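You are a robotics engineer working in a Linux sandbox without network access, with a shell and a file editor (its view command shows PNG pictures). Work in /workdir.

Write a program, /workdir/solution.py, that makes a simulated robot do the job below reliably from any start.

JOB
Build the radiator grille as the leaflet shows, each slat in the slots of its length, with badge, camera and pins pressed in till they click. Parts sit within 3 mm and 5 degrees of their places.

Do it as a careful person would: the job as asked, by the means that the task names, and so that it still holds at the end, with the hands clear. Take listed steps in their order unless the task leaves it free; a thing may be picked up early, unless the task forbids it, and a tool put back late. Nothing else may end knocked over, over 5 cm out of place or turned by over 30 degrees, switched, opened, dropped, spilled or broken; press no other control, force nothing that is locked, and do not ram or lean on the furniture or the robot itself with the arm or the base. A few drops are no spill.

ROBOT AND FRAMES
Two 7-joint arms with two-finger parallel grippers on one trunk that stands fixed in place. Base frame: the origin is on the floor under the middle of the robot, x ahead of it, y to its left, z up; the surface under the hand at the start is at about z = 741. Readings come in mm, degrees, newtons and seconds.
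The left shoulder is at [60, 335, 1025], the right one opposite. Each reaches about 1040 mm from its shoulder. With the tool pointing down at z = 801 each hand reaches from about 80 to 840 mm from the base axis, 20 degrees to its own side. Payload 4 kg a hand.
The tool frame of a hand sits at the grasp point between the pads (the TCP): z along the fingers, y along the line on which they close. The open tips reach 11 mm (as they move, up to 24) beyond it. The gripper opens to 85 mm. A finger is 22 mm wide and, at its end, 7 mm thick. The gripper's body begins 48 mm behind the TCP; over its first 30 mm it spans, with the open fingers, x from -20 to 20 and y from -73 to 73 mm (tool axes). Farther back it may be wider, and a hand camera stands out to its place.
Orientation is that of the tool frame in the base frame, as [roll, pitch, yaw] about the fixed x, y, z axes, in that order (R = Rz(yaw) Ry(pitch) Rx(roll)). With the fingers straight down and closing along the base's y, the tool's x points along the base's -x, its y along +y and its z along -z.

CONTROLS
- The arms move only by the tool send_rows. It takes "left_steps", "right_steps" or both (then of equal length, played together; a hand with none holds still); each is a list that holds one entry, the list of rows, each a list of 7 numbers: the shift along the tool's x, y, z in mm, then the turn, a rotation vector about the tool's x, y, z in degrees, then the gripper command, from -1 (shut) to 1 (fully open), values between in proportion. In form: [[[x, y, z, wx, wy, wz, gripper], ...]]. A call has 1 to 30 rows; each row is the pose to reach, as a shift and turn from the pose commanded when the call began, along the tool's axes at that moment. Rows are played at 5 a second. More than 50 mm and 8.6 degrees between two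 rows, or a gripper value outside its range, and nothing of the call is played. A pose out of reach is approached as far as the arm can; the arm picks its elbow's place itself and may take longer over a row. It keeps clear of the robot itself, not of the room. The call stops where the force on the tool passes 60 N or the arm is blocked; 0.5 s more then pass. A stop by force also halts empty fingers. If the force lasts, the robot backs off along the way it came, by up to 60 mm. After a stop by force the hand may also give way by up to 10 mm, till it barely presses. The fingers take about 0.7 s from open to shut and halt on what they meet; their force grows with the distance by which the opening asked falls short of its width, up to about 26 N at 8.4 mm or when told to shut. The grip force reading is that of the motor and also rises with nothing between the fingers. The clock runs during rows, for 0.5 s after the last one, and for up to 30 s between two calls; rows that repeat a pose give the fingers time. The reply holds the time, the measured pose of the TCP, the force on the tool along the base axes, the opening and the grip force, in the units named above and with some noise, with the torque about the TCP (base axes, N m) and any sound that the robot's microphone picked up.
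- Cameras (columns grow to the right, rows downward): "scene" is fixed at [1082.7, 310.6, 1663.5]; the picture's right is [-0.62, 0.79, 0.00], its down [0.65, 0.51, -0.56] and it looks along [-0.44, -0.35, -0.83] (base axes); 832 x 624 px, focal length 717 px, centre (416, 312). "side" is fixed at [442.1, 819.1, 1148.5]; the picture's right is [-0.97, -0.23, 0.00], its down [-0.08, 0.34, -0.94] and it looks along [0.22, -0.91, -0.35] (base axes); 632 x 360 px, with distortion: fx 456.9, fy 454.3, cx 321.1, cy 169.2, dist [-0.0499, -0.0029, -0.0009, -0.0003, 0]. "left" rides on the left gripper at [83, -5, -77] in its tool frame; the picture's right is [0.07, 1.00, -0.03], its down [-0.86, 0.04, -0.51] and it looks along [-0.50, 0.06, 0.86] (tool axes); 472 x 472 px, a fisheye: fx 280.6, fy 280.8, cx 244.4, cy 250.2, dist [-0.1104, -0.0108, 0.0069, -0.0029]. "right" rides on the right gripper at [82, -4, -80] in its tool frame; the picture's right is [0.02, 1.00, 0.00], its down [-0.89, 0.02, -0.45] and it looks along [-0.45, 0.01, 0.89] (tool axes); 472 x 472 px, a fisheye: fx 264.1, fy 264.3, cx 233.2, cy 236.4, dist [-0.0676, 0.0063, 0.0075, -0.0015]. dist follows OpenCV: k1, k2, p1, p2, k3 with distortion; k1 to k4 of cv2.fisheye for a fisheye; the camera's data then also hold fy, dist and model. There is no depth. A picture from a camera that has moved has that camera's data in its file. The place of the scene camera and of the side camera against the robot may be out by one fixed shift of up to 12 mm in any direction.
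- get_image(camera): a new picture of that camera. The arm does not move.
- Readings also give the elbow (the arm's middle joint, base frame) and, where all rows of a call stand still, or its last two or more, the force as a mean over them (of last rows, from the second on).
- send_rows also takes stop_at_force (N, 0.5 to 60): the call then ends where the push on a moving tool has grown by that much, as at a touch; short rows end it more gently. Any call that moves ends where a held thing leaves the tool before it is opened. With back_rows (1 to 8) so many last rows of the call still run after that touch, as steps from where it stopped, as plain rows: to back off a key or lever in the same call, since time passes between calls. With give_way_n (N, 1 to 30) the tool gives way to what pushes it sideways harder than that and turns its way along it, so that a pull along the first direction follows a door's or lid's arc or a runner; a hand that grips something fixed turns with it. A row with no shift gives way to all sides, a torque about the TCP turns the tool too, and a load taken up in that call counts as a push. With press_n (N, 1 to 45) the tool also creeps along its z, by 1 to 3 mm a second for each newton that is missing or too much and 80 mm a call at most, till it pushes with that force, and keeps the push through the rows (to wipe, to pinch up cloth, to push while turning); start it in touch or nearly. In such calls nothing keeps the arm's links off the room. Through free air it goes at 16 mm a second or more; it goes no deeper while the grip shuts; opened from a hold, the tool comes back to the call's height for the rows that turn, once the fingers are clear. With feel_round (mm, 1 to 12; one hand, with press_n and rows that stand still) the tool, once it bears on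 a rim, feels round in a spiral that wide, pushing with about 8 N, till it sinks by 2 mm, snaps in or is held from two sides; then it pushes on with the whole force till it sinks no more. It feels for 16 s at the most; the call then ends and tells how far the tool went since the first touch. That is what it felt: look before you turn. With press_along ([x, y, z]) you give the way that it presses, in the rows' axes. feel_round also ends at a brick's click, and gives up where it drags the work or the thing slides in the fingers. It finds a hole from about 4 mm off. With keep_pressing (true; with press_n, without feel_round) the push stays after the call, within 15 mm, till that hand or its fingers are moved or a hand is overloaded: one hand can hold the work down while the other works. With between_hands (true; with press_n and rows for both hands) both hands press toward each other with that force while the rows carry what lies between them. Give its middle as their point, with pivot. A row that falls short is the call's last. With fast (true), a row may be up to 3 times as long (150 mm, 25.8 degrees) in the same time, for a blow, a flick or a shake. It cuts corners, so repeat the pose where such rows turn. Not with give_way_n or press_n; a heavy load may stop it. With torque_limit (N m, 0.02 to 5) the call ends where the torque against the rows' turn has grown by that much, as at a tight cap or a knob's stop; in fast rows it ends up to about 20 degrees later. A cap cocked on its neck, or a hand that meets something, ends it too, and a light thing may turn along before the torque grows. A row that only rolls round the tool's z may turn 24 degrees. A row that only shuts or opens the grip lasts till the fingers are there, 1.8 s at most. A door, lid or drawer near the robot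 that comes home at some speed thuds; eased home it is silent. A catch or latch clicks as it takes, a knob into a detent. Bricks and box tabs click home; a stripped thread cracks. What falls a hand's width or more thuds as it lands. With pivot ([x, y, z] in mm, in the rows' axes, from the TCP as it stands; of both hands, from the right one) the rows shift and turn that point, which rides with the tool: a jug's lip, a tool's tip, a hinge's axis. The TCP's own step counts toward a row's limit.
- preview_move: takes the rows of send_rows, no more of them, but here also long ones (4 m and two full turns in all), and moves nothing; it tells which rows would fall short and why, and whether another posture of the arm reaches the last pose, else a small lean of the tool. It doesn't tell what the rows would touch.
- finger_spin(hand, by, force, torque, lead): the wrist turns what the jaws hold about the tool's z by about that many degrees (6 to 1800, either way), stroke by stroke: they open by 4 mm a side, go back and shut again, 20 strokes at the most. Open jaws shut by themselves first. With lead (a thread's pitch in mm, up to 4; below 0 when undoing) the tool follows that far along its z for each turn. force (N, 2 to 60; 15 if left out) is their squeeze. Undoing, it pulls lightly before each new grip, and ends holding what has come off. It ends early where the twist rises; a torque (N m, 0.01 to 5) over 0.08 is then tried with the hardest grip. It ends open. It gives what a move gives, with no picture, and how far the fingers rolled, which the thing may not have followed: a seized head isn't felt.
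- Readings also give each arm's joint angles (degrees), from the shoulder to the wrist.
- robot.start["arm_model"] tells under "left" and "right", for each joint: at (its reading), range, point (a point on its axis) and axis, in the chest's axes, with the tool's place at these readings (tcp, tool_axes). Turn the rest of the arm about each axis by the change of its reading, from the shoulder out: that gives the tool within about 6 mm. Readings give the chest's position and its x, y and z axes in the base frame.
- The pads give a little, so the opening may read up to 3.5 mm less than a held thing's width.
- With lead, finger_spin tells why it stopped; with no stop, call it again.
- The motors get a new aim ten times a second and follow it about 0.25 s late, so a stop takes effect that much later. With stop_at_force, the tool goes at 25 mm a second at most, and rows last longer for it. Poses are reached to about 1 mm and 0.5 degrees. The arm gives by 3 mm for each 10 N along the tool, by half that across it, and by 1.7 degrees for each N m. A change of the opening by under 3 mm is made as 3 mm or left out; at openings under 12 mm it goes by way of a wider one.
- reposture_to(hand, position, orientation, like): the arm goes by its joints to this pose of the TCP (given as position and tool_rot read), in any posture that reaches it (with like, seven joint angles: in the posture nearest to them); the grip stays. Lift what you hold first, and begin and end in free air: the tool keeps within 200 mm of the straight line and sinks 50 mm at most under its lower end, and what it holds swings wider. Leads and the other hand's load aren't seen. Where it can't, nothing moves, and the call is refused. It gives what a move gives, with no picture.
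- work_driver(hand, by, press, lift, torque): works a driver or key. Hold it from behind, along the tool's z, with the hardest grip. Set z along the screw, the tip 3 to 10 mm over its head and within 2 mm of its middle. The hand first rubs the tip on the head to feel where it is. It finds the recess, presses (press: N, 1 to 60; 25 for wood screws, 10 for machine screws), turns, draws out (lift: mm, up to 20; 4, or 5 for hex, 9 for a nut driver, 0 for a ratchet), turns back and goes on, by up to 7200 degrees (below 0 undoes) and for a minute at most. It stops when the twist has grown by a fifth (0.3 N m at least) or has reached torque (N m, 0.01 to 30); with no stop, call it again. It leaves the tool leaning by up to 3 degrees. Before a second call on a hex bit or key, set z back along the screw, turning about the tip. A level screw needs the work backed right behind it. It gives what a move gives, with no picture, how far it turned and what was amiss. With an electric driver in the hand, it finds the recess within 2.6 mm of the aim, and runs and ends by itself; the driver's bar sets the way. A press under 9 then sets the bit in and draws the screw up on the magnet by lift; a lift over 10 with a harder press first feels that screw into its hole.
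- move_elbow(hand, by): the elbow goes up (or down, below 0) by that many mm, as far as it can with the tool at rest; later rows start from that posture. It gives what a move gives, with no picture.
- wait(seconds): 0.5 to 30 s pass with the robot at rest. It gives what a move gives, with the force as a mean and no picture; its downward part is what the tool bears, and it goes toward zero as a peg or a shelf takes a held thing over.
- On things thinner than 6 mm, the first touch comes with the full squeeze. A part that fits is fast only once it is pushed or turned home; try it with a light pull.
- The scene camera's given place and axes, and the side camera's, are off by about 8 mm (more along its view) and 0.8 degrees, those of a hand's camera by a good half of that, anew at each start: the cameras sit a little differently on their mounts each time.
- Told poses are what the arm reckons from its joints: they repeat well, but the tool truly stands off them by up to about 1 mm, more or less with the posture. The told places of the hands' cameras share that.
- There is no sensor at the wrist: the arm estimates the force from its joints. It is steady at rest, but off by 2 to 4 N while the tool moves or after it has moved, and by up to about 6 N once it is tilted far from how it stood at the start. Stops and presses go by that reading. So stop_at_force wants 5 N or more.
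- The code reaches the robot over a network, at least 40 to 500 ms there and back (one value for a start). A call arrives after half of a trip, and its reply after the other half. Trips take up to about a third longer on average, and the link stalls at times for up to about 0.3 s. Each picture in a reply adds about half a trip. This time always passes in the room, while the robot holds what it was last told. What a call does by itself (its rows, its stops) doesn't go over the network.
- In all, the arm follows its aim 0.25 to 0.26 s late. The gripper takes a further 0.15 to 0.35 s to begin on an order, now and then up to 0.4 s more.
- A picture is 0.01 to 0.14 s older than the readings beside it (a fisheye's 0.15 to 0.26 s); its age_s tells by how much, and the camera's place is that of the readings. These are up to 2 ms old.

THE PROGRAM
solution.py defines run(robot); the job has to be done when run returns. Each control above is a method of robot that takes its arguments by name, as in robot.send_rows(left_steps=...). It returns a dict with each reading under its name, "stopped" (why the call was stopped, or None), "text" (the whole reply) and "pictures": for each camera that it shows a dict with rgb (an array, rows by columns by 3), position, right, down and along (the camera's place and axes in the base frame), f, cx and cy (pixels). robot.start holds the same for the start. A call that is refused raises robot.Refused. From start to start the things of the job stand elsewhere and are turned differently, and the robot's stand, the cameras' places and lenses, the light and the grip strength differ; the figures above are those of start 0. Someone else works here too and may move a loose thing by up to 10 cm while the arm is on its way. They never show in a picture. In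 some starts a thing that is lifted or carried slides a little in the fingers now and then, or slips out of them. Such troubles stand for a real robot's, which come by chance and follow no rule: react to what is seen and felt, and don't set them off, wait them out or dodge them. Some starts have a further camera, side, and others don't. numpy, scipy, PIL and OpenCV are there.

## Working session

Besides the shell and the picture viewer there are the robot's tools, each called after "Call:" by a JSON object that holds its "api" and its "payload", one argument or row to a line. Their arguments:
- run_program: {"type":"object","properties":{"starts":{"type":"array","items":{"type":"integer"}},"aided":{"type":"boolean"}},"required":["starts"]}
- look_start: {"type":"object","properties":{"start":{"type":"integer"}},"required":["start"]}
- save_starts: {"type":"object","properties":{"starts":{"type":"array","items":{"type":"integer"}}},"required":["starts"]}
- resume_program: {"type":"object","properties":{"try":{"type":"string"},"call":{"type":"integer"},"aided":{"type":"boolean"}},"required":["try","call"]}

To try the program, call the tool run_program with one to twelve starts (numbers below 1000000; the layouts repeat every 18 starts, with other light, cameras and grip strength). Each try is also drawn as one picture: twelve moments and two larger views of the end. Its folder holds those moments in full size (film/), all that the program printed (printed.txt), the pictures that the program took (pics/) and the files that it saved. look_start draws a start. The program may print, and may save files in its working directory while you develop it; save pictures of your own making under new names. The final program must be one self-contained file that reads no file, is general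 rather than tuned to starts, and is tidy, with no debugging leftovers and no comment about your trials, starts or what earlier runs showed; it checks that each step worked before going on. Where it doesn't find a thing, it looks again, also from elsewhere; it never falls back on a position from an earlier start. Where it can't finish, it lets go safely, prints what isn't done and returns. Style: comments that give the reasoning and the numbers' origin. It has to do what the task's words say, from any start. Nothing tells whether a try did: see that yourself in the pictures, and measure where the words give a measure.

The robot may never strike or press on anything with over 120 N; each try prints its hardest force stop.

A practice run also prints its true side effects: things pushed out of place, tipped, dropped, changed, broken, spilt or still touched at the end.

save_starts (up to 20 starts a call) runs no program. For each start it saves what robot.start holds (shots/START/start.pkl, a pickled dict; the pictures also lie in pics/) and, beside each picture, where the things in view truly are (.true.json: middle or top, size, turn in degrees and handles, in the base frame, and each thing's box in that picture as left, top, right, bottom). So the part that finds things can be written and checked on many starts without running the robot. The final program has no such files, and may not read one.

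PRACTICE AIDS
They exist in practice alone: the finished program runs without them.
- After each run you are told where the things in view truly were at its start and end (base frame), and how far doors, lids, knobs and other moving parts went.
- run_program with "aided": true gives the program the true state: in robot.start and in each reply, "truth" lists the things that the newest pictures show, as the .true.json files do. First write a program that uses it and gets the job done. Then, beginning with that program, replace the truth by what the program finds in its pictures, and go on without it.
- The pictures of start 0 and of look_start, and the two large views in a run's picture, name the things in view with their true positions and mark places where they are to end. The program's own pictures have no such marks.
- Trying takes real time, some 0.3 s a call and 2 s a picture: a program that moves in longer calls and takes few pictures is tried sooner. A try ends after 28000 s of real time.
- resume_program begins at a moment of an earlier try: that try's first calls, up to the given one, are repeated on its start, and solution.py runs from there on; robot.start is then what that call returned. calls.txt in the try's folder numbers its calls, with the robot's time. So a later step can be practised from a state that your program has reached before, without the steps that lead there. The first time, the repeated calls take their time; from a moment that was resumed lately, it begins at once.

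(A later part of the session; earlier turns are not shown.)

```bash
cd /workdir && cat src/30_view.py src/40_shapes.py src/45_parts.py
```

```text
# ----------------------------------------------------------------------------------------------
# Pictures
# ----------------------------------------------------------------------------------------------

def sample(image, uv):
    """The image's values at these pixel places (any shape by 2)."""
    flat = np.asarray(uv, np.float32).reshape(-1, 2)
    count = len(flat)
    flat = np.pad(flat, ((0, 1024 - count % 1024), (0, 0))).reshape(-1, 1024, 2)
    values = cv2.remap(image, flat, None, cv2.INTER_LINEAR, borderMode=cv2.BORDER_REPLICATE)
    return values.reshape(-1)[:count].reshape(np.shape(uv)[:-1])


def blur(image, sigma):
    return cv2.GaussianBlur(image, (0, 0), sigma)


def disc(radius):
    return cv2.getStructuringElement(cv2.MORPH_ELLIPSE, (2 * int(radius) + 1,) * 2)


def level_grid(area, z, pitch):
    """Points on a level plane; area is (x from, x to, y from, y to), rows run along x."""
    x, y = np.meshgrid(np.arange(area[0], area[1], pitch), np.arange(area[2], area[3], pitch),
                       indexing="ij")
    return np.stack([x, y, np.full(x.shape, z)], -1).astype(float)


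class View:
    """A picture of a hand's fisheye camera, with where it was taken from."""

    RIM = math.radians(52)     # the picture turns black a little beyond this angle

    def __init__(self, picture, hand):
        axes = np.array([picture["right"], picture["down"], picture["along"]], float).T
        self.told = Frame(picture["position"], Rotation.from_matrix(axes).as_matrix())
        self.hand, self.tool, self.gap = hand, hand.pose, hand.gap
        self.focal = np.array([picture["f"], picture["fy"]])
        self.centre = np.array([picture["cx"], picture["cy"]]) - 0.5
        self.bend = np.poly1d([*picture["dist"][3::-1], 1.0])
        self.rgb = np.asarray(picture["rgb"])
        rgb = self.rgb.astype(np.float32)
        self.grey = rgb.mean(-1)
        # Wood has far more red than blue; the black and the chrome parts have about as much.
        self.warmth = (rgb[..., 0] - rgb[..., 2]) / (rgb[..., 0] + rgb[..., 2] + 20)
        self.sheen = rgb[..., 2] - 0.45 * rgb[..., 0]      # about zero for both wood and black
        self.toned = None

    @property
    def camera(self):
        return self.told * self.hand.correction

    def project(self, points):
        q = self.camera.local(points)
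        angle = np.minimum(np.arctan2(norm(q[..., :2]), q[..., 2]), 1.3)
        return unit(q[..., :2]) * (angle * self.bend(angle ** 2))[..., None] * self.focal + self.centre

    def rays(self, uv):
        """Unit sight lines in the base frame."""
        q = (np.asarray(uv, float) - self.centre) / self.focal
        angle = bent = norm(q)
        for _ in range(10):
            angle = np.minimum(bent / self.bend(angle ** 2), 1.3)
        ray = np.concatenate([unit(q) * np.sin(angle)[..., None], np.cos(angle)[..., None]], -1)
        return ray @ self.camera.R.T

    def sees(self, points):
        """Which points are inside the picture and not behind the hand's own fingers."""
        points = np.asarray(points, float)
        uv = self.project(points)
        seen = ((uv > 2) & (uv < np.array(self.grey.shape[::-1]) - 3)).all(-1)
        seen &= unit(self.camera.local(points))[..., 2] > math.cos(self.RIM)
        eye, local = self.tool.local(self.camera.p), self.tool.local(points[seen])
        half = self.gap / 2
        tip = tip_length(self.gap) + 2
        hidden = crosses_box(eye, local, [-21, -80, -200], [21, 80, tip - 36])
        for flip in ([1, 1, 1], [1, -1, 1]):
            hidden |= crosses_box(eye * flip, local * flip, [-PAD_HALF - 1, half - 1, -40],
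                                  [PAD_HALF + 1, half + FINGER + 2, tip])
        seen[seen] = ~hidden
        return seen

    def wood(self, table):
        """The bare table's grey value and warmth in this picture."""
        x, y = self.camera.p[:2]
        points = level_grid((max(x - 250, 420), x + 250, y - 250, y + 250), table, 6)
        uv = self.project(points[self.sees(points)])
        grey, warmth = sample(self.grey, uv), sample(self.warmth, uv)
        warm = warmth > 0.6 * np.percentile(warmth, 90)
        return np.median(grey[warm]), np.median(warmth[warm])

    def tones(self, table):
        """How much each pixel looks black, like chrome, like either, or blue (0 to 1)."""
        if self.toned is None:
            level, warm = self.wood(table)
            shade, warmth = blur(self.grey, 0.6) / level, blur(self.warmth, 0.7)
            plain = np.clip((0.72 - warmth / warm) / 0.3, 0, 1)
            # Shadows are dark too, but stay warm: only the fringe of what is plain counts as black.
            black = np.clip((1.2 - shade * (1 + warmth / warm)) / 0.4, 0, 1)
            black *= cv2.dilate(np.maximum(plain, shade < 0.25) * black, disc(2))
            self.toned = [black, plain * np.clip((shade - 0.35) / 0.3, 0, 1), np.maximum(plain, black),
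                          np.clip(-warmth / 0.08, 0, 1)]
        return self.toned


# ----------------------------------------------------------------------------------------------
# Calibration: the wood's grain has to lie at the same place from wherever the hand looks at it
# ----------------------------------------------------------------------------------------------

def grain(view, points, pitch):
    """The table's fine pattern on a level grid, and a mask of where bare table is seen."""
    level, warm = view.wood(points[0, 0, 2])
    uv = view.project(points)
    grey = sample(blur(view.grey, 0.45 * pitch), uv)
    bare = view.sees(points) & (unit(view.camera.p - points)[..., 2] > 0.6)
    bare &= (sample(blur(view.warmth, 1), uv) > 0.55 * warm) & (grey > 0.45 * level)
    bare = cv2.erode(bare.astype(np.float32), disc(4 / pitch))
    fine, coarse = (blur(np.log(grey + 4) * bare, s) / (blur(bare, s) + 1e-4) for s in (1.1, 4))
    return np.clip(fine - coarse, -0.04, 0.04) * bare, bare


def match_patch(window, patch):
    """A patch's shift from the window's middle and a matrix that weighs it, or None."""
    score = cv2.matchTemplate(window, patch, cv2.TM_CCOEFF_NORMED).astype(float)
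    u, v = np.unravel_index(score.argmax(), score.shape)
    if score[u, v] < 0.55 or not (0 < u < len(score) - 1 and 0 < v < len(score) - 1):
        return None
    s = score[u - 1:u + 2, v - 1:v + 2]
    slope = np.array([s[2, 1] - s[0, 1], s[1, 2] - s[1, 0]]) / 2
    cross = (s[0, 2] + s[2, 0] - s[0, 0] - s[2, 2]) / 4
    sharp = np.array([[2 * s[1, 1] - s[0, 1] - s[2, 1], cross],
                      [cross, 2 * s[1, 1] - s[1, 0] - s[1, 2]]])
    if np.linalg.eigvalsh(sharp)[0] < 0.004:       # plain stripes don't fix a place
        return None
    shift = np.array([u, v]) - len(score) // 2 + np.clip(np.linalg.solve(sharp, slope), -1, 1)
    return shift, np.linalg.cholesky(sharp / (1.05 - s[1, 1])).T


def match_grain(views, points, pitch, half, search):
    """Pairs of sight lines (camera axes) that meet the same spot of the table."""
    grains, cameras = [grain(v, points, pitch) for v in views], [v.camera for v in views]
    pairs, wide = [], half + search
    for r in range(wide, points.shape[0] - wide, 3 * half // 2):
        for c in range(wide, points.shape[1] - wide, 3 * half // 2):
            patch = np.s_[r - half:r + half + 1, c - half:c + half + 1]
            window = np.s_[r - wide:r + wide + 1, c - wide:c + wide + 1]
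            seeing = [i for i, (_, bare) in enumerate(grains) if bare[patch].mean() > 0.8]
            for i, j in itertools.combinations(seeing, 2):
                found = match_patch(grains[j][0][window], grains[i][0][patch])
                if found:
                    there = points[r, c] + [*found[0] * pitch, 0]
                    pairs.append((i, j, cameras[i].local(points[r, c]), cameras[j].local(there),
                                  found[1]))
    if len(pairs) < 60:
        raise Failed("too little of the table's grain is seen to calibrate a camera")
    return [np.array(column) for column in zip(*pairs)]


def calibrate(hand, views, table):
    """Sets the hand's camera correction and returns the table's height."""
    told_p, told_R = np.array([v.told.p for v in views]), np.array([v.told.R for v in views])
    middle = told_p[:, 1].mean()
    x = np.array([0, 0, 0, 0, 0, 0, table], float)
    # Coarse to fine: grid pitch in mm, half a patch and the search in cells, outlier scale.
    for pitch, half, search, scale in ((2, 14, 12, 1.5), (1.2, 16, 5, 0.4), (0.9, 20, 3, 0.25)):
        points = level_grid((380, 900, middle - 330, middle + 330), x[6], pitch)
        first, second, ray_a, ray_b, weight = match_grain(views, points, pitch, half, search)

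        def mismatch(x):
            axes, eyes = told_R @ Rotation.from_rotvec(x[3:6] / 100).as_matrix(), told_p + told_R @ x[:3]
            spots = []
            for index, ray in ((first, ray_a), (second, ray_b)):
                ray = np.einsum("nij,nj->ni", axes[index], ray)
                spots.append(eyes[index, :2] + ray[:, :2] * ((x[6] - eyes[index, 2]) / ray[:, 2])[:, None])
            return np.einsum("nij,nj->ni", weight, spots[0] - spots[1]).ravel()

        for loss in ("soft_l1", "cauchy"):
            x = least_squares(mismatch, x, loss=loss, f_scale=scale).x
        hand.correction = Frame(x[:3], Rotation.from_rotvec(x[3:6] / 100).as_matrix())
    return x[6]


# ----------------------------------------------------------------------------------------------
# Shapes, and fitting their edges to pictures
# ----------------------------------------------------------------------------------------------

# How an edge shows: as a dark body's outline, as a top face over a darker wall, as the border of
# a chrome face, or round a dark spot in a light face.
OUTLINE, CREASE, SHINE, SPOT = range(4)
# How a body looks from above, in the order of View.tones.
BLACK, CHROME, GREY, BLUE = range(4)


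def mirrored(half):
    """A closed anticlockwise outline from its left half, given from far to near."""
    return np.array([*half, *[(x, -y) for x, y in half[::-1] if y]], float)


def box(near, far, half_width):
    return mirrored([(far, half_width), (near, half_width)])


def circle(radius, x=0.0, y=0.0):
    angles = np.radians(np.arange(0, 360, 15))
    return radius * np.stack([np.cos(angles), np.sin(angles)], -1) + [x, y]


def lifted(outline, z):
    return np.column_stack([outline, np.full(len(outline), z)]).astype(float)


def rim(outline, z, face=UP, spacing=2.0):
    """Samples of a level edge: place, direction, the level face's normal, the wall's normal."""
    samples, corners = [], lifted(outline, z)
    for a, b in zip(corners, np.roll(corners, -1, 0)):
        count, along = max(1, round(norm(b - a) / spacing)), unit(b - a)
        samples += [(a + (b - a) * (k + 1) / (count + 1), along, face, np.cross(along, UP))
                    for k in range(count)]
    return np.array(samples)


class Prism:
    """A convex outline drawn up between two heights."""

    def __init__(self, outline, low, high, tone=BLACK):
        self.outline, self.low, self.high, self.tone = outline, low, high, tone
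        self.corners = np.vstack([lifted(outline, low), lifted(outline, high)])
        corners = lifted(outline, 0)
        self.walls = np.cross(unit(np.roll(corners, -1, 0) - corners), UP)
        self.normals = np.vstack([self.walls, UP, -UP])
        self.offsets = np.array([*(self.walls * corners).sum(1), high, -low])

    def edges(self):
        upright = [((*corner, z), UP, self.walls[i - 1], self.walls[i])
                   for i, corner in enumerate(self.outline)
                   for z in np.arange(self.low + 1, self.high - 0.5, 1.5)]
        return np.vstack([rim(self.outline, self.high), rim(self.outline, self.low, -UP), upright])

    def entry(self, eye, points):
        """Where the sight lines enter it, as a share of the way to the points; inf if they miss."""
        slope = (points - eye) @ self.normals.T
        share = (self.offsets - self.normals @ eye) / np.where(np.abs(slope) < 1e-9, 1e-9, slope)
        enter = np.where(slope < 0, share, 0).max(-1)
        return np.where(enter < np.where(slope < 0, np.inf, share).min(-1), enter, np.inf)


class Shape:
    """A part at scale 1: its bodies, and the edges that show in pictures."""

    def __init__(self, *bodies, outline=(), crease=(), shine=(), spot=()):
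        self.bodies = bodies
        outline = [*outline, *(body.edges() for body in bodies if body.tone in (BLACK, GREY))]
        groups = [(kind, edges) for kind, group in enumerate((outline, crease, shine, spot))
                  for edges in group]
        self.edges = np.vstack([edges for _, edges in groups])
        self.kinds = np.concatenate([np.full(len(edges), kind) for kind, edges in groups])

    def on_black(self):
        """The same without its outline, which doesn't show against the base."""
        return Shape(shine=[self.edges[self.kinds == SHINE]], spot=[self.edges[self.kinds == SPOT]])

    def entry(self, eye, points, tones=(BLACK, CHROME, GREY, BLUE)):
        entries = [body.entry(eye, points) for body in self.bodies if body.tone in tones]
        return np.min([np.full(len(points), np.inf), *entries], 0)

    def showing(self, eye):
        """The edges seen from this eye: place, direction, the way across from light to dark, kind."""
        place, along, first, second = self.edges.transpose(1, 0, 2)
        sight = unit(eye - place)
        a, b = (first * sight).sum(1), (second * sight).sum(1)
        across = unit(np.cross(along, sight))
        outward = np.where((self.kinds == OUTLINE)[:, None], first + second, second)
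        across *= np.sign((across * outward).sum(1))[:, None]
        shown = np.choose(self.kinds, [a * b < 0, (a > 0.3) & (b > 0.08), a > 0.3, a > 0.3])
        free = shown & (self.kinds == OUTLINE)
        inside = place[free] - across[free]
        shown[free] = np.isinf(self.entry(eye, place[free] + across[free])) & (
            self.entry(eye, inside, (BLACK, GREY)) <= self.entry(eye, inside, (CHROME,)))
        across[self.kinds == OUTLINE] *= -1
        return place[shown], along[shown], across[shown], self.kinds[shown]


def find_edges(view, shape, pose, scale, reach, hiders):
    """Looks up to reach mm across each edge for its step in brightness."""
    eye = view.camera.p
    local, along, across, kinds = shape.showing(pose.local(eye) / scale)
    place, along, across = pose(local * scale), along @ pose.R.T, across @ pose.R.T
    seen = view.sees(place)
    for other, frame in hiders:
        for aside in (-1.5, 1.5):
            points = frame.local(place[seen] + aside * across[seen]) / scale
            seen[seen] = other.entry(frame.local(eye) / scale, points) > 1
    local, place, along, across, kinds = (a[seen] for a in (local, place, along, across, kinds))
    if not len(place):
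        return np.zeros((0, 11))
    pixel = norm(place - eye) / view.focal[0]
    count = math.ceil(2 * reach / np.median(pixel)) + 1
    steps = np.arange(-count - 3, count + 4) / 2
    uv = view.project(place)
    du, dv = (view.project(place + way * pixel[:, None]) - uv for way in (across, along))
    uv = uv[:, None, None] + du[:, None, None] * steps[:, None, None] + dv[:, None, None] * [[-1], [0], [1]]
    profile = np.where((kinds == SHINE)[:, None], sample(view.sheen, uv).mean(-1),
                       sample(view.grey, uv).mean(-1))
    fall = cv2.filter2D(profile, -1, np.array([[1, 2, 2, 0, -2, -2, -1]]) / 4)[:, 3:-3]
    rows = np.arange(len(fall))
    best = (fall * (1 - 0.5 * np.linspace(-1, 1, fall.shape[1]) ** 2))[:, 1:-1].argmax(1) + 1
    for _ in range(2):
        best = np.clip(best + np.argmax([fall[rows, best + k] for k in (-1, 0, 1)], 0) - 1, 1, 2 * count - 1)
    before, peak, after = (fall[rows, best + k] for k in (-1, 0, 1))
    offset = (best - count + np.clip((after - before) / (2 * (2 * peak - before - after) + 1e-6), -1, 1)) / 2
    # A step counts fully once the dark side is a quarter darker and the step stands out of the grain.
    clear = np.clip(peak / (0.25 * np.abs(profile[rows, best]) + 3), 0, 1) ** 2 * (peak >= np.maximum(before, after))
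    return np.column_stack([local, place + across * (offset * pixel)[:, None], across, pixel, clear])


class Fit:
    """A shape's pose (and scale) that lays its edges on those in the pictures.

    doubt tells how far the guess may be off: x, y, z in mm and turns about them in degrees, in
    the guess's own axes, then the scale in percent. hiders are (shape, pose) pairs in the way.
    resting is the shape's pose within the fitted frame, for a part that has fallen over.
    """

    def __init__(self, views, shape, guess, scale, doubt, reaches=(4, 2, 1), hiders=(),
                 resting=Frame([0, 0, 0])):
        doubt = np.maximum(np.pad(np.array(doubt, float), (0, 7 - len(doubt))), 1e-3)
        doubt[3:] *= [*[math.radians(1)] * 3, 0.01]
        self.pose, self.scale, x = guess, scale, np.zeros(7)
        for reach in reaches:
            pose = self.pose * Frame(resting.p * self.scale, resting.R)
            found = np.vstack([find_edges(v, shape, pose, self.scale, reach, hiders) for v in views])
            local, seen = resting(found[:, :3]), guess.local(found[:, 3:6])
            across = found[:, 6:9] @ guess.R
            pixel, clear = found[:, 9], found[:, 10]
            for tolerance in np.geomspace(reach, reach / 4, 8):
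                arm = Rotation.from_rotvec(x[3:6]).apply(local * scale * (1 + x[6]))
                miss = ((arm + x[:3] - seen) * across).sum(1)
                slopes = np.column_stack([across, np.cross(arm, across), (arm * across).sum(1)])
                weight = clear / pixel ** 2 / (1 + (miss / np.maximum(tolerance, pixel / 2)) ** 2) / 2
                matrix = slopes.T @ (slopes * weight[:, None]) + np.diag(doubt ** -2)
                x -= np.linalg.solve(matrix, slopes.T @ (weight * miss) + x / doubt ** 2)
            self.pose = guess * Frame(x[:3], Rotation.from_rotvec(x[3:6]).as_matrix())
            self.scale = scale * (1 + x[6])
        agrees = clear * (np.abs(miss) < np.maximum(0.7, 1.2 * pixel))
        self.score = agrees.sum() / (len(found) + 2)


# ----------------------------------------------------------------------------------------------
# The grille, in mm at scale 1, as measured in close pictures. All parts share one scale.
# ----------------------------------------------------------------------------------------------

# Base coordinates: x away from the robot, origin on the base's top, midway along the line on
# which the far slots end.
BASE_TOP = 23.0
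SLAT_LENGTHS = {"longest slat": 94.2, "long slat": 87.9, "medium slat": 80.0, "short slat": 70.2,
                "shortest slat": 59.1}
SLOTS = [(40.2 + 25 * i, length + 1.8) for i, length in enumerate(SLAT_LENGTHS.values())]
SLOT_FLOOR = -8.0                                # where the foot of a seated slat or bar is
PIN_HOLES = [(5.2, 0.0), (-90.6, 80.8), (-90.6, -80.8), (5.2, 127.7), (5.2, -127.7)]
BASE_OUTLINE = mirrored([(16, 165.2), (-2.9, 184.2), (-43.1, 184.2), (-63.4, 173.9), (-87.4, 123.4),
                         (-102.2, 82.3), (-114.1, 38.5), (-119.3, 0)])
LUGS = [box(-118, 36, 13) + [0, y] for y in (-119, 119)]     # by which it is screwed to the table
BAR_X, BAR_TOP = -51.5, 18.5
BAR_BODY = mirrored([(38.8, 15.4), (37.3, 18.8), (33.8, 20.2), (-33.8, 20.2), (-37.3, 18.8), (-38.8, 15.4)])
BAR_HOLES = {"camera": (-24.0, 5.5), "badge": (15.2, 4.7)}   # x on the bar, radius
SURROUND_X, SURROUND_FOOT, SURROUND_TOP = -52.3, 1.2, 11.0
SURROUND_OUTER = mirrored([(63.6, 162.3), (47.3, 178.5), (9.8, 178.5), (-6.6, 170.3), (-30, 121),
                           (-46.5, 77.6), (-56.2, 37.9), (-62, 0)])
SURROUND_INNER = mirrored([(47.3, 155), (41.5, 161), (13.6, 161), (4.5, 156), (-13.5, 119),
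                           (-28.8, 79.4), (-39.7, 38.8), (-46, 0)])
RACKS = [[("pin", 31.8 * k) for k in range(-2, 3)], [("camera", -27.8), ("badge", 27.8)]]
RACK_FLOOR = 5.0


def hole(x, y, radius, z):
    return rim(circle(radius, x, y)[::-1], z)


def base_shape():
    far, near = [(0, 9.4), (-6.5, 9.4)], [(-96.5, 5.6), (2 * BAR_X, 5.6)]
    for y, length in SLOTS:
        far += [(-6.5, y - 3.8), (0, y - 3.8), (0, y + 3.8), (-6.5, y + 3.8)]
        notch = mirrored([(6.5 - length, 7), (6.5 - length, 3.8), (-length, 3.8)])
        near = [*notch + [0, y], *near]
    opening = mirrored(far + [(-6.5, 159.2), (-44, 159.2)] + near)
    return Shape(outline=[rim(BASE_OUTLINE, 2.5, spacing=5)],
                 crease=[rim(opening[::-1], 0), *(hole(x, y, 3.2, 0)[::2] for x, y in PIN_HOLES)])


def slat_shape(length):
    """A black strip whose ends are the tabs, a black foot, and the chrome with its bright ridge."""
    end = length / 2
    return Shape(Prism(box(-end, end, 2.7), 2, 9), Prism(box(12 - end, end - 12, 4.5), 0, 11),
                 Prism(box(12 - end, end - 12, 4.5), 11, 21, CHROME),
                 shine=[rim(box(13.7 - end, end - 13.7, 3.5), 21.5, spacing=3)])


BASE = base_shape()
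SURROUND = Shape(shine=[rim(SURROUND_OUTER, SURROUND_TOP, spacing=4),
                        rim(SURROUND_INNER[::-1], SURROUND_TOP, spacing=4)],
                 spot=[hole(x - SURROUND_X, y, 3.5, SURROUND_TOP) for x, y in PIN_HOLES])
# A loose part's origin is under its middle, at its lowest point.
SHAPES = {name: slat_shape(length) for name, length in SLAT_LENGTHS.items()} | {
    "centre bar": Shape(Prism(BAR_BODY, 0, BAR_TOP, GREY), Prism(box(0, 50.5, 8.2), 2, 9),
                        Prism(box(-50.5, 0, 4.5), 2, 9),
                        spot=[hole(x, 0, radius, BAR_TOP) for x, radius in BAR_HOLES.values()]),
    "pin": Shape(Prism(circle(6), 18, 28), Prism(circle(2.5)[::2], 0, 18)),
    "camera": Shape(Prism(circle(8), 10, 22, GREY), Prism(circle(3)[::2], 0, 10, GREY),
                    spot=[hole(0, 0, 5.1, 22)]),
    "badge": Shape(Prism(circle(18), 10, 17, CHROME), Prism(circle(15), 17, 18, BLUE),
                   Prism(circle(3)[::2], 0, 10, CHROME),
                   shine=[rim(circle(17.7), 11, -UP)], spot=[hole(0, 0, 15.6, 17.5)]),
}
CRESTS = {name: 23.0 for name in SLAT_LENGTHS} | {"centre bar": BAR_TOP}     # heights by touch
ROUND = ("pin", "camera", "badge")               # a head on a stem, pressed in till it clicks
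# The ways in which a part can come to rest on the table, as lean and roll.
UPRIGHT, ON_HEAD = (0, 0), (0, 180)
RESTS = {name: [UPRIGHT, (0, 90)] for name in SLAT_LENGTHS} | {
    "centre bar": [UPRIGHT, (0, 90), (0, -90)], "pin": [UPRIGHT, (-90, 0), ON_HEAD],
    "camera": [UPRIGHT, (-90, 0), ON_HEAD], "badge": [UPRIGHT, (-34, 0), ON_HEAD]}
# How each is held: its width, the height of the fingers' lowest corner, and how far ahead of the
# part's middle the fingertips' middle is.
GRIPS = {name: (10.3, 6, 0) for name in SLAT_LENGTHS} | {
    "centre bar": (40.5, 5, 0), "surround": (18.6, 2.5, 26),
    "pin": (11.8, 16.5, 4), "camera": (16, 11, 3), "badge": (36.2, 11, 6)}


class Seat:
    """A place in the grille, in base coordinates, and the kind of part that belongs there.

    The part is brought in from the gate, beside the base, since what falls between the slats
    can hardly be got out again.
    """

    def __init__(self, kind, *place):
        self.kind, self.place, self.filled = kind, np.array(place, float), False
        x, y, _ = place
        edge = np.interp(-abs(y), -BASE_OUTLINE[2:8, 1], BASE_OUTLINE[2:8, 0])
        reach = SHAPES[kind].edges[:, 0, 0].max() if kind in SHAPES else 0
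        self.gate = np.array([edge - max(reach, 20) - 5, y, 0])


def stem(kind):
    return SHAPES[kind].bodies[0].low


def tallness(kind):
    return max(body.high for body in SHAPES[kind].bodies)


def leaflet_steps():
    """The leaflet's order: bar, slats from the middle outward, surround, pins, camera, badge."""
    return [Seat("centre bar", BAR_X, 0, SLOT_FLOOR),
            *(Seat(kind, -length / 2, side * y, SLOT_FLOOR)
              for kind, (y, length) in zip(SLAT_LENGTHS, SLOTS) for side in (1, -1)),
            Seat("surround", SURROUND_X, 0, SURROUND_FOOT),
            *(Seat("pin", x, y, SURROUND_FOOT + SURROUND_TOP - stem("pin")) for x, y in PIN_HOLES),
            *(Seat(kind, BAR_X + x, 0, SLOT_FLOOR + BAR_TOP - stem(kind))
              for kind, (x, _) in BAR_HOLES.items())]
```

```bash
cd /workdir && cat src/50_chart.py src/60_scene.py
```

```text
# ----------------------------------------------------------------------------------------------
# The table from above
# ----------------------------------------------------------------------------------------------

class Blob:
    """A patch of a chart: its middle, the yaw of its long axis, and its sizes."""

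    def __init__(self, points, pitch):
        self.points, self.pitch = points, pitch
        along = np.linalg.eigh(np.cov(points.T))[1][:, 1]
        self.yaw = wrap(math.degrees(math.atan2(along[1], along[0])), 180)
        axes = turn(self.yaw)[:2, :2]
        low, high = (points @ axes).min(0), (points @ axes).max(0)
        self.middle = axes @ (low + high) / 2
        self.length, self.width = high - low + pitch


def around(points, margin):
    low, high = np.min(points, 0) - margin, np.max(points, 0) + margin
    return low[0], high[0], low[1], high[1]


class Chart:
    """Pictures merged into maps from straight above; each spot comes from the steepest views."""

    def __init__(self, views, table, area, pitch):
        self.views, self.table, self.pitch = views, table, pitch
        self.points, self.layers = level_grid(area, table, pitch), {}

    def layer(self, height):
        """The tones at this height over the table; -1 where no picture shows the spot."""
        if height not in self.layers:
            points = self.points + height * UP
            total = np.zeros((5, *points.shape[:2]), np.float32)
            for view in self.views:
                weight = np.clip(unit(view.camera.p - points)[..., 2] - 0.68, 0, 1) ** 4
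                near = weight > 0
                near[near] = view.sees(points[near])
                if near.any():
                    uv = view.project(points[near])
                    total[:4, near] += weight[near] * [sample(t, uv) for t in view.tones(self.table)]
                    total[4, near] += weight[near]
            self.layers[height] = np.where(total[4] > 0, total[:4] / np.maximum(total[4], 1e-30), -1)
        return self.layers[height]

    def cells(self, points):
        cells = np.rint((points[..., :2] - self.points[0, 0, :2]) / self.pitch).astype(int)
        return tuple(np.clip(cells[..., i], 0, self.points.shape[i] - 1) for i in (0, 1))

    def mask(self, outline, margin=0.0):
        """The cells inside an outline that is widened (or narrowed) by the margin."""
        corners = np.int32(16 * (outline[:, 1::-1] - self.points[0, 0, 1::-1]) / self.pitch)
        mask = cv2.fillPoly(np.zeros(self.points.shape[:2], np.uint8), [corners], 1, shift=4)
        return (cv2.dilate if margin > 0 else cv2.erode)(mask, disc(abs(margin) / self.pitch)) > 0

    def broad(self, mask, width):
        """What is left of a mask without all that is narrower than the width."""
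        mask = cv2.morphologyEx(mask.astype(np.uint8), cv2.MORPH_CLOSE, disc(3 / self.pitch))
        return cv2.morphologyEx(mask, cv2.MORPH_OPEN, disc(width / 2 / self.pitch)) > 0

    def blobs(self, mask, join=0.0):
        """Connected patches, with gaps of up to join mm bridged."""
        count, labels = cv2.connectedComponents(cv2.dilate(mask.astype(np.uint8), disc(join / 2 / self.pitch)))
        points, labels = self.points[mask][:, :2], labels[mask]
        return [Blob(points[labels == i], self.pitch) for i in range(1, count)
                if np.sum(labels == i) * self.pitch ** 2 > 60]


class Thing:
    """A loose part as last seen: place is a level frame under its middle; kind None if unknown."""

    def __init__(self, kind, place, rest=UPRIGHT, likeness=1.0, sure=False):
        self.kind, self.place, self.rest, self.likeness = kind, place, rest, likeness
        self.sure = sure           # seen from close by, or in its rack
        self.awkward = not kind    # has to be moved to a free spot first
        self.width = np.ptp(stencil(kind, rest)[1][:, 1]) if kind else 0

    @property
    def on_stem(self):
        return self.kind in ROUND and self.rest == UPRIGHT and self.sure


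@functools.cache
def stencil(kind, rest):
    """A resting part from above: its pose, its top's points, their tones, and a ring round it."""
    shape, axes = SHAPES[kind], turn(0, *rest)
    corners = np.vstack([body.corners for body in shape.bodies]) @ axes.T
    low, high = corners.min(0), corners.max(0)
    pose = Frame([*-(low + high)[:2] / 2, -low[2]], axes)
    grid = level_grid((-60, 61, -30, 31), 0, 1.5)
    eye, points = pose.local(1e5 * UP), pose.local(grid.reshape(-1, 3))
    entries = np.array([body.entry(eye, points) for body in shape.bodies])
    inside = np.isfinite(entries.min(0))
    top = np.column_stack([grid.reshape(-1, 3)[inside, :2], 1e5 * (1 - entries.min(0)[inside])])
    tones = np.array([body.tone for body in shape.bodies])[entries.argmin(0)[inside]]
    distance = cv2.distanceTransform(np.uint8(~inside).reshape(grid.shape[:2]), cv2.DIST_L2, 3)
    return pose, top, tones, grid[(distance > 3.5) & (distance < 4.5)]


def match(chart, kind, rest, scale, spots, yaws, stride=1):
    """The part at that of the spots and yaws where its stencil is most like the chart."""
    _, top, tones, _ = stencil(kind, rest)
    top, tones = top[::stride] * scale, tones[::stride]
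    heights, index = np.unique(np.rint(top[:, 2] / 4).astype(int) * 4, return_inverse=True)
    layers = np.maximum([chart.layer(height) for height in heights], 0)
    cells = (chart.cells(spots[:, None] + (top @ turn(yaw).T)[:, :2]) for yaw in yaws)
    likeness = np.array([layers[index, tones, rows, columns].mean(1) for rows, columns in cells])
    i, j = np.unravel_index(likeness.argmax(), likeness.shape)
    return Thing(kind, Frame([*spots[j], chart.table], turn(yaws[i])), rest, likeness[i, j])


def identify(views, table, scale, blob, kinds):
    """The parts, and their ways of resting, that explain a patch."""
    chart, found = Chart(views, table, around(blob.points, 40), 0.75), []
    spots = blob.points[::max(1, len(blob.points) // 300)]
    slender = blob.width < min(30, blob.length / 2.2)
    for kind, rest in ((kind, rest) for kind in kinds for rest in RESTS[kind]):
        top = stencil(kind, rest)[1]
        yaws = [blob.yaw + by for by in range(0, 360, 4) if abs(wrap(by, 180)) < 9 or not slender]
        rough = match(chart, kind, rest, scale, spots, yaws, 1 + len(top) // 150 * 2).place
        near = rough.p[:2] + level_grid((-3, 3.1, -3, 3.1), 0, 0.75).reshape(-1, 3)[:, :2]
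        yaws = np.add.outer([rough.yaw, rough.yaw + 180], range(-3, 4)).ravel()
        thing = match(chart, kind, rest, scale, near, yaws)
        # A standing slat is so narrow that blur spoils much of it: less likeness is asked of it.
        least = 0.4 if kind in SLAT_LENGTHS and rest == UPRIGHT else 0.65
        found.append(((thing.likeness - least) * len(top), thing))
    thing = max(found, key=lambda entry: entry[0])[1]
    _, top, _, ring = stencil(thing.kind, thing.rest)
    crowded = np.abs(chart.layer(8)[GREY][chart.cells(thing.place(ring * scale))]).mean() > 0.4
    if thing.likeness < 0.6 or crowded:
        return [unknown(blob, table, scale)]
    # Seen aslant, a part smears by up to 12 mm. What lies farther out is a neighbour.
    local = thing.place.local(lifted(blob.points, table))
    rest = blob.points[(np.abs(local) > np.abs(top).max(0) * scale + 12).any(1)]
    if len(rest) * blob.pitch ** 2 < 250:
        return [thing]
    return [thing, *identify(views, table, scale, Blob(rest, blob.pitch), kinds)]


def unknown(blob, z, scale):
    thing = Thing(None, Frame([*blob.middle, z], turn(blob.yaw)), likeness=0)
    thing.width = blob.width / scale
    return thing


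def find_blobs(chart, known):
    """What is on the table, leaving out the floor, the leaflet and the known mask."""
    low, high = chart.layer(8)[GREY], chart.layer(24)[GREY]
    broad = chart.broad(np.maximum(np.abs(low), np.abs(high)) > 0.4, 60)
    broad = cv2.dilate(np.uint8(broad), disc(4 / chart.pitch)) > 0
    blobs = chart.blobs(((low > 0.5) | (high > 0.5)) & ~known & ~broad, 3)
    # What runs out of the pictures is seen only in part, or is tall and no part of the grille.
    border = cv2.dilate(np.uint8(high < 0), disc(2), borderValue=1) > 0
    # Glare, knots and the fringes of known things are nowhere as plain as a part is.
    return [blob for blob in blobs if not border[chart.cells(blob.points)].any() and blob.length < 300
            and np.sum(low[chart.cells(blob.points)] > 0.85) * chart.pitch ** 2 > 40]


def find_changes(before, after, height):
    """Where two pictures from one place differ by more than 2 mm of shift would explain."""
    chart = Chart([], height, around([after.camera.p], 170), 1)
    seen = before.sees(chart.points) & after.sees(chart.points)
    old, new = (np.log(sample(blur(view.grey, 0.8), view.project(chart.points)) + 15)
                for view in (before, after))
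    new -= np.median((new - old)[seen])
    change = np.maximum(new - cv2.dilate(old, disc(2)), cv2.erode(old, disc(2)) - new)
    return chart.blobs((change > 0.22) & seen, 8)


def find_base(chart):
    """The base is the big dark patch on which its outline and slots fit best."""
    fits = []
    for blob in chart.blobs(chart.broad(chart.layer(24)[BLACK] > 0.2, 60)):
        scale = blob.length / np.ptp(BASE_OUTLINE[:, 1])
        if 0.8 < scale < 1.35:
            axes = turn(wrap(blob.yaw + 90, 180))
            middle = (BASE_OUTLINE[:, 0].min() + BASE_OUTLINE[:, 0].max()) / 2
            guess = Frame([*blob.middle, chart.table] + axes @ [-middle, 0, BASE_TOP] * scale, axes)
            fits.append(Fit(chart.views, BASE, guess, scale, (5, 5, 1, 0, 0, 3, 3), (8, 5, 3, 2, 1.5)))
    return max(fits, key=lambda fit: fit.score, default=None)


def find_pattern(chart, layer, edges, scale, yaws):
    """Slides and turns outlines over a layer, which is to be full inside them and empty outside."""
    half, best = int((norm(edges[:, 0]).max() + 10) * scale / chart.pitch), (0, None)
    for yaw in yaws:
        kernel = np.zeros((2 * half + 1,) * 2, np.float32)
        for aside, sign in ((-3.5, 1), (7, -1)):
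            cells = (edges[:, 0] + aside * edges[:, 3]) @ turn(yaw).T * scale / chart.pitch
            np.add.at(kernel, tuple(np.rint(cells[:, :2].T).astype(int) + half), sign / len(edges))
        score = cv2.filter2D(np.maximum(layer, 0), -1, kernel, borderType=cv2.BORDER_CONSTANT)
        if score.max() > best[0]:
            best = score.max(), Frame(chart.points.reshape(-1, 3)[score.argmax()], turn(yaw))
    note("pattern", best[0], best[1])
    return best[1] if best[0] > 0.35 else None


def find_surround(chart, scale, fallen):
    """The surround's pose or None. Once it has fallen it may lie askew on the base."""
    edges = np.vstack([rim(SURROUND_OUTER, 0), rim(SURROUND_INNER[::-1], 0)])
    doubt, fits = (5, 5, 10, 3, 10, 3) if fallen else (5, 5, 0, 0, 0, 3), []
    for foot in (0, 20, 36) if fallen else (0,):
        pose = find_pattern(chart, chart.layer(foot + 12)[CHROME], edges, scale, range(-90, 90, 2))
        if pose:
            fits.append(Fit(chart.views, SURROUND, pose.moved(foot * UP), scale, doubt, (8, 6, 3, 2)))
    best = max(fits, key=lambda fit: fit.score, default=None)
    note("surround", [round(fit.score, 2) for fit in fits], best and best.pose)
    return best.pose if best and best.score > 0.35 else None


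def find_rack(chart, rack, scale, yaw):
    """The parts that stand in a rack, which is screwed down in line with the base."""
    heads = [SHAPES[kind].bodies[0] for kind, _ in rack]
    edges = np.vstack([rim(head.outline + [0, y], 0, spacing=9)
                       for head, (_, y) in zip(heads, rack)])
    layer = chart.layer(round(heads[0].high * scale) + 4)
    pose = find_pattern(chart, np.maximum(layer[BLACK], layer[BLUE]), edges, scale, (yaw, yaw + 180))
    return [Thing(kind, Frame(pose(np.multiply([0, y, RACK_FLOOR], scale)), turn(yaw)), sure=True)
            for kind, y in rack if pose]


# ----------------------------------------------------------------------------------------------
# What is where
# ----------------------------------------------------------------------------------------------

TABLE = 741.0                            # its height by the task's words, good to about 1 cm
TABLE_AREA = (330, 1020, -780, 660)      # what the two hands can look at
FARTHEST = 890.0                         # no hand can take a part up beyond this x


class Scene:
    """What is known of the table, and the ways to find out more."""

    def __init__(self, hands, seats):
        self.hands, self.seats = hands, seats
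        self.things = []           # loose parts, except the surround
        self.sockets = []          # the racks' places
        self.surround = None       # its pose while it is loose
        self.mishap = None         # where the part now wanted was lost
        self.scans = 0             # searches for the part now wanted
        self.shifts = itertools.cycle((0, 45, -45))      # each search looks from elsewhere
        self.table = self.base = self.scale = self.chart = None

    def sweep(self, hand, shift, turned=False):
        """Pictures of the hand's half of the table, and turned ones to calibrate its camera by."""
        middle, side = (250 if hand.side > 0 else -330) + shift, hand.side
        spots = [(x, middle + side * y, 1010, 0, 22 if x > 600 else 15) for x, y in
                 ((500, 215), (750, 215), (750, 0), (740, -215), (500, -215), (500, 0))]
        spots += [(x, middle + side * 50 + y, *rest) for x, y, *rest in turned * (
            (580, 40, 950, 60, 0), (520, 20, 950, 120, 0), (640, 0, 930, 0, -10),
            (580, -40, 950, -60, 0), (520, -20, 950, -120, 0))]
        views = [hand.look_from(spot[:3], *spot[3:]) for spot in spots]
        hand.park()
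        return views

    def survey(self):
        """Calibrates the cameras, and finds the table, the base, the racks and the parts."""
        shift = next(self.shifts)
        views = {hand: self.sweep(hand, shift, turned=True) for hand in self.hands}
        self.table = np.mean([calibrate(hand, own, TABLE) for hand, own in views.items()])
        self.chart = Chart(sum(views.values(), []), self.table, TABLE_AREA, 2)
        rough = find_base(self.chart)
        if not rough or rough.score < 0.3:
            raise Failed("the grille's base isn't found")
        # The two arms reckon places up to 2 mm apart, so each measures the base for itself.
        scales = []
        for hand in self.hands:
            close = [hand.look_from(rough.pose([x, y * hand.side, 160]), rough.pose.yaw, lean)
                     for x, y, lean in ((-45, 130, 15), (10, 0, 15), (-90, 0, 20), (-45, -70, 25))]
            fit = Fit(close, BASE, rough.pose, rough.scale, (2, 2, 2, 0, 0, 1, 1), (3, 2, 1, 1))
            note("base", hand.name, fit.pose, fit.scale, fit.score)
            hand.base = fit.pose
            scales.append(fit.scale)
            hand.park()
        self.base, self.scale = rough.pose, np.mean(scales)
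        racks = [find_rack(self.chart, rack, self.scale, self.base.yaw) for rack in RACKS]
        if not all(racks):
            raise Failed("a rack isn't found")
        self.sockets = sum(racks, [])
        self.things = list(self.sockets)
        self.take_stock()

    def scan(self):
        """Looks over the whole table again."""
        shift = next(self.shifts)
        self.scans += 1
        for hand in self.hands:
            hand.park()
        views = [view for hand in self.hands for view in self.sweep(hand, shift)]
        self.chart = Chart(views, self.table, TABLE_AREA, 2)
        self.take_stock()

    def wanted(self):
        """The kinds that may be lying about."""
        kinds = [seat.kind for seat in self.seats if not seat.filled]
        if kinds[0] in ROUND:
            return kinds[:1]
        return [kind for kind in SHAPES if kind in kinds and kind not in ROUND]

    def on_stems(self):
        return [thing for thing in self.things if thing.on_stem]

    def outline(self, pose, outline):
        return pose(lifted(outline, 0) * self.scale)

    def known(self, chart):
        """Masks the base, the leaflet behind it, the surround and the parts in the racks."""
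        known = np.any([chart.mask(self.outline(self.base, outline), 6)
                        for outline in (BASE_OUTLINE, *LUGS, box(0, 300, 190))], 0)
        if self.surround:
            known |= (chart.mask(self.outline(self.surround, SURROUND_OUTER), 6)
                      & ~chart.mask(self.outline(self.surround, SURROUND_INNER), -6))
        for thing in self.on_stems():
            known |= chart.mask(self.outline(thing.place, SHAPES[thing.kind].bodies[0].outline), 10)
        return known

    def take_stock(self):
        waiting = [seat.kind for seat in self.seats if not seat.filled]
        if "surround" in waiting:
            fallen = waiting[0] == "surround" and self.mishap is not None
            self.surround = find_surround(self.chart, self.scale, fallen)
        self.things = self.on_stems() + self.things_in(self.chart)
        note("stock", [(t.kind, t.rest[0] + t.rest[1], *t.place.p[:2].round().tolist(), round(float(t.likeness), 2)) for t in self.things if not t.on_stem])

    def things_in(self, chart, near=None):
        blobs = [blob for blob in find_blobs(chart, self.known(chart)) if blob.middle[0] < FARTHEST
                 and (near is None or norm(blob.points - near[:2]).min() < 50)]
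        return [thing for blob in blobs if self.wanted()
                for thing in identify(chart.views, self.table, self.scale, blob, self.wanted())]

    def choose(self, seat):
        """The part for a seat; failing that, what may yet turn out to be it; or None."""
        goal = self.base(seat.gate * self.scale) if self.mishap is None else self.mishap

        def doubt(thing):
            distance = norm((thing.place.p - goal)[:2])
            if thing.kind == seat.kind:
                return distance + 1000 * max(0, 0.75 - thing.likeness)
            near = self.mishap is not None and distance < 130
            if (near or self.scans > 1) and not (thing.kind and thing.sure):
                return distance + (3000 if thing.kind else 2000)
            return math.inf

        best = min(self.things, key=doubt, default=None)
        return best if best and doubt(best) < math.inf else None

    def forget(self, thing):
        self.things = [other for other in self.things if norm(other.place.p - thing.place.p) > 8]

    def inspect(self, hand, thing, yaw=0.0, lean=15.0):
        """Replaces what is known of a thing by what a close picture shows at its place."""
        self.forget(thing)
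        spot = thing.place.p
        view = hand.look_at(spot, yaw, lean)
        if thing.on_stem:
            fit = Fit([view], SHAPES[thing.kind], thing.place, self.scale, (3, 3))
            seen = Thing(thing.kind, fit.pose, likeness=fit.score) if fit.score > 0.4 else None
        else:
            found = self.things_in(Chart([view], self.table, around([spot], 130), 1), spot)
            seen = min(found, key=lambda other: norm(other.place.p - spot), default=None)
            if seen and self.wanted()[0] in ROUND:
                seen = self.trace_round(view, seen)
            elif seen and seen.kind and seen.rest == UPRIGHT:
                seen = self.trace_strip(view, seen)
        if not seen:
            raise Failed("it isn't where it was")
        seen.sure = True
        self.forget(seen)
        self.things.append(seen)
        note("INSPECT", thing.kind, "->", seen.kind, seen.rest, seen.place, seen.likeness, tr(seen.place.p))
        return seen

    def trace_strip(self, view, thing):
        """A standing slat or bar by its edges. The bar's tabs differ, so both ways round count."""
        fits = [Fit([view], SHAPES[thing.kind], thing.place * Frame([0, 0, 0], turn(half)),
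                    self.scale, (3, 3, 0, 0, 0, 3)) for half in (0, 180)]
        fit = max(fits, key=lambda fit: fit.score if thing.kind == "centre bar" else fit.pose.R[0, 0])
        thing.place, thing.awkward = fit.pose, fit.score < 0.55
        note("fit", fit.score)
        return thing

    def trace_round(self, view, thing):
        """A round part out of its rack. It takes a slanting view to tell which end is up."""
        hand, kind, spot = view.hand, self.wanted()[0], thing.place.p
        views = [view, hand.look_from(spot + [-20, 110 * hand.side, 180], 0, 20)]
        fits = [(Fit(views, SHAPES[kind], Frame(spot, turn(self.base.yaw + by)), self.scale,
                     (4, 4, 4, 0, 0, 15 if rest[0] else 0), (5, 3, 2, 1),
                     resting=stencil(kind, rest)[0]), rest)
                for rest in RESTS[kind] for by in range(0, 360, 30 if rest[0] else 360)]
        fit, rest = max(fits, key=lambda entry: entry[0].score)
        note("round", [(r, round(max(f.score for f, q in fits if q == r), 2)) for r in RESTS[kind]])
        thing.awkward = True
        return Thing(kind, fit.pose, rest, fit.score) if fit.score > 0.45 else thing

    def pose_of(self, hand, seat):
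        return hand.base * Frame(seat.place * self.scale)

    def sight(self, hand, seat, yaw, lean):
        """A picture of an empty seat, and the seat's pose by the nearest part that bears it."""
        pose = self.pose_of(hand, seat)
        view = hand.look_at(pose.p + 5 * UP, yaw, lean)
        shape, guess = BASE, hand.base
        if seat.kind in ROUND:
            bearer = "surround" if seat.kind == "pin" else "centre bar"
            shape = SURROUND if seat.kind == "pin" else SHAPES[bearer].on_black()
            guess = next(self.pose_of(hand, other) for other in self.seats if other.kind == bearer)
        hiders = [(SHAPES[other.kind], self.pose_of(hand, other))
                  for other in self.seats if other.filled and other.kind in SHAPES
                  and (other.kind in ROUND) == (seat.kind in ROUND)]
        fit = Fit([view], shape, guess, self.scale, (1, 1, 0, 0, 0, 0.4), (2, 1, 1), hiders)
        note("SIGHT", seat.kind, hand.name, lean, pose.inverse() * fit.pose * guess.inverse() * pose, fit.score)
        return view, fit.pose * guess.inverse() * pose if fit.score > 0.25 else pose

    def shows_seated(self, views, seat):
        """Whether the part's bright edges lie where they belong."""
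        pose = self.pose_of(views[0].hand, seat)
        shape = SHAPES.get(seat.kind, SURROUND).on_black()
        fit = Fit(views, shape, pose, self.scale, (2, 2, 0, 0, 0, 2), (3, 2, 1.5))
        off = pose.inverse() * fit.pose
        note("SEATED?", seat.kind, off, fit.score, tr(pose.p + 10 * UP))
        return fit.score > 0.5 and norm(off.p) < 2 and abs(off.yaw) < 3

    def stray(self, before, after):
        """What has come to lie on the base or against it between two pictures, or None."""
        outline = np.float32(self.outline(self.base, BASE_OUTLINE)[:, :2])
        blobs = [blob for blob in find_changes(before, after, self.base.p[2] + 5)
                 if any(cv2.pointPolygonTest(outline, point.tolist(), True) > -10
                        for point in blob.points[::10])]
        note("changes", [(len(b.points), b.middle.round().tolist(), round(b.length), round(b.width), round(b.yaw)) for b in blobs])
        blob = max(blobs, key=lambda blob: len(blob.points), default=None)
        return blob and unknown(blob, self.base.p[2], self.scale)

    def way_round(self, start, end):
        """The corners to go by so as to pass the base on the robot's side."""
        first, last = self.base.local([start, end]) / self.scale
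        road = [(x, y * side, 0) for x, y in ((-60, 204), (-122, 100), (-144, 20)) for side in (1, -1)]
        road = sorted((spot for spot in road if (spot[1] - first[1]) * (spot[1] - last[1]) <= 0),
                      key=lambda spot: abs(spot[1] - first[1]))
        way = []
        for spot in road:
            if first[0] + (last[0] - first[0]) * (spot[1] - first[1]) / (last[1] - first[1]) > spot[0]:
                way.append(self.base(np.multiply(spot, self.scale)))
                first = spot
        return way

    def has_room(self, pose):
        """Whether the hand and its camera stay clear of the leaflet, which leans back 30 degrees."""
        corners = [(x, y, z) for x, half, z in ((12, 30, 24), (25, 75, -48), (-25, 75, -48), (108, 25, -60))
                   for y in (-half, half)]
        x, y, z = self.base.at_height(self.table).local(pose(corners)).T
        return bool(np.all((x < 16 * self.scale + 5 + z / 2) | (np.abs(y) > 230)))

    def free_spot(self, hand, but=None):
        """The spot in the hand's easy reach that has the most bare table round it."""
        chart = self.chart
        taken = chart.broad(np.abs(chart.layer(8)[GREY]) > 0.4, 60) | self.known(chart)
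        if self.surround:
            taken |= chart.mask(self.outline(self.surround, SURROUND_OUTER))
        for thing in {*self.things, *self.sockets} - {but}:
            half = 25 if thing.kind in ROUND else 50
            taken |= chart.mask(self.outline(thing.place, box(-half, half, thing.width / 2 + 12)))
        room = cv2.distanceTransform(np.uint8(~taken), cv2.DIST_L2, 5) * chart.pitch
        stretch = norm(chart.points[..., :2] - [500, 280 * hand.side])
        merit = np.where(stretch < 230, np.minimum(room, 100) - stretch / 10, -np.inf)
        return chart.points.reshape(-1, 3)[merit.argmax()]
```

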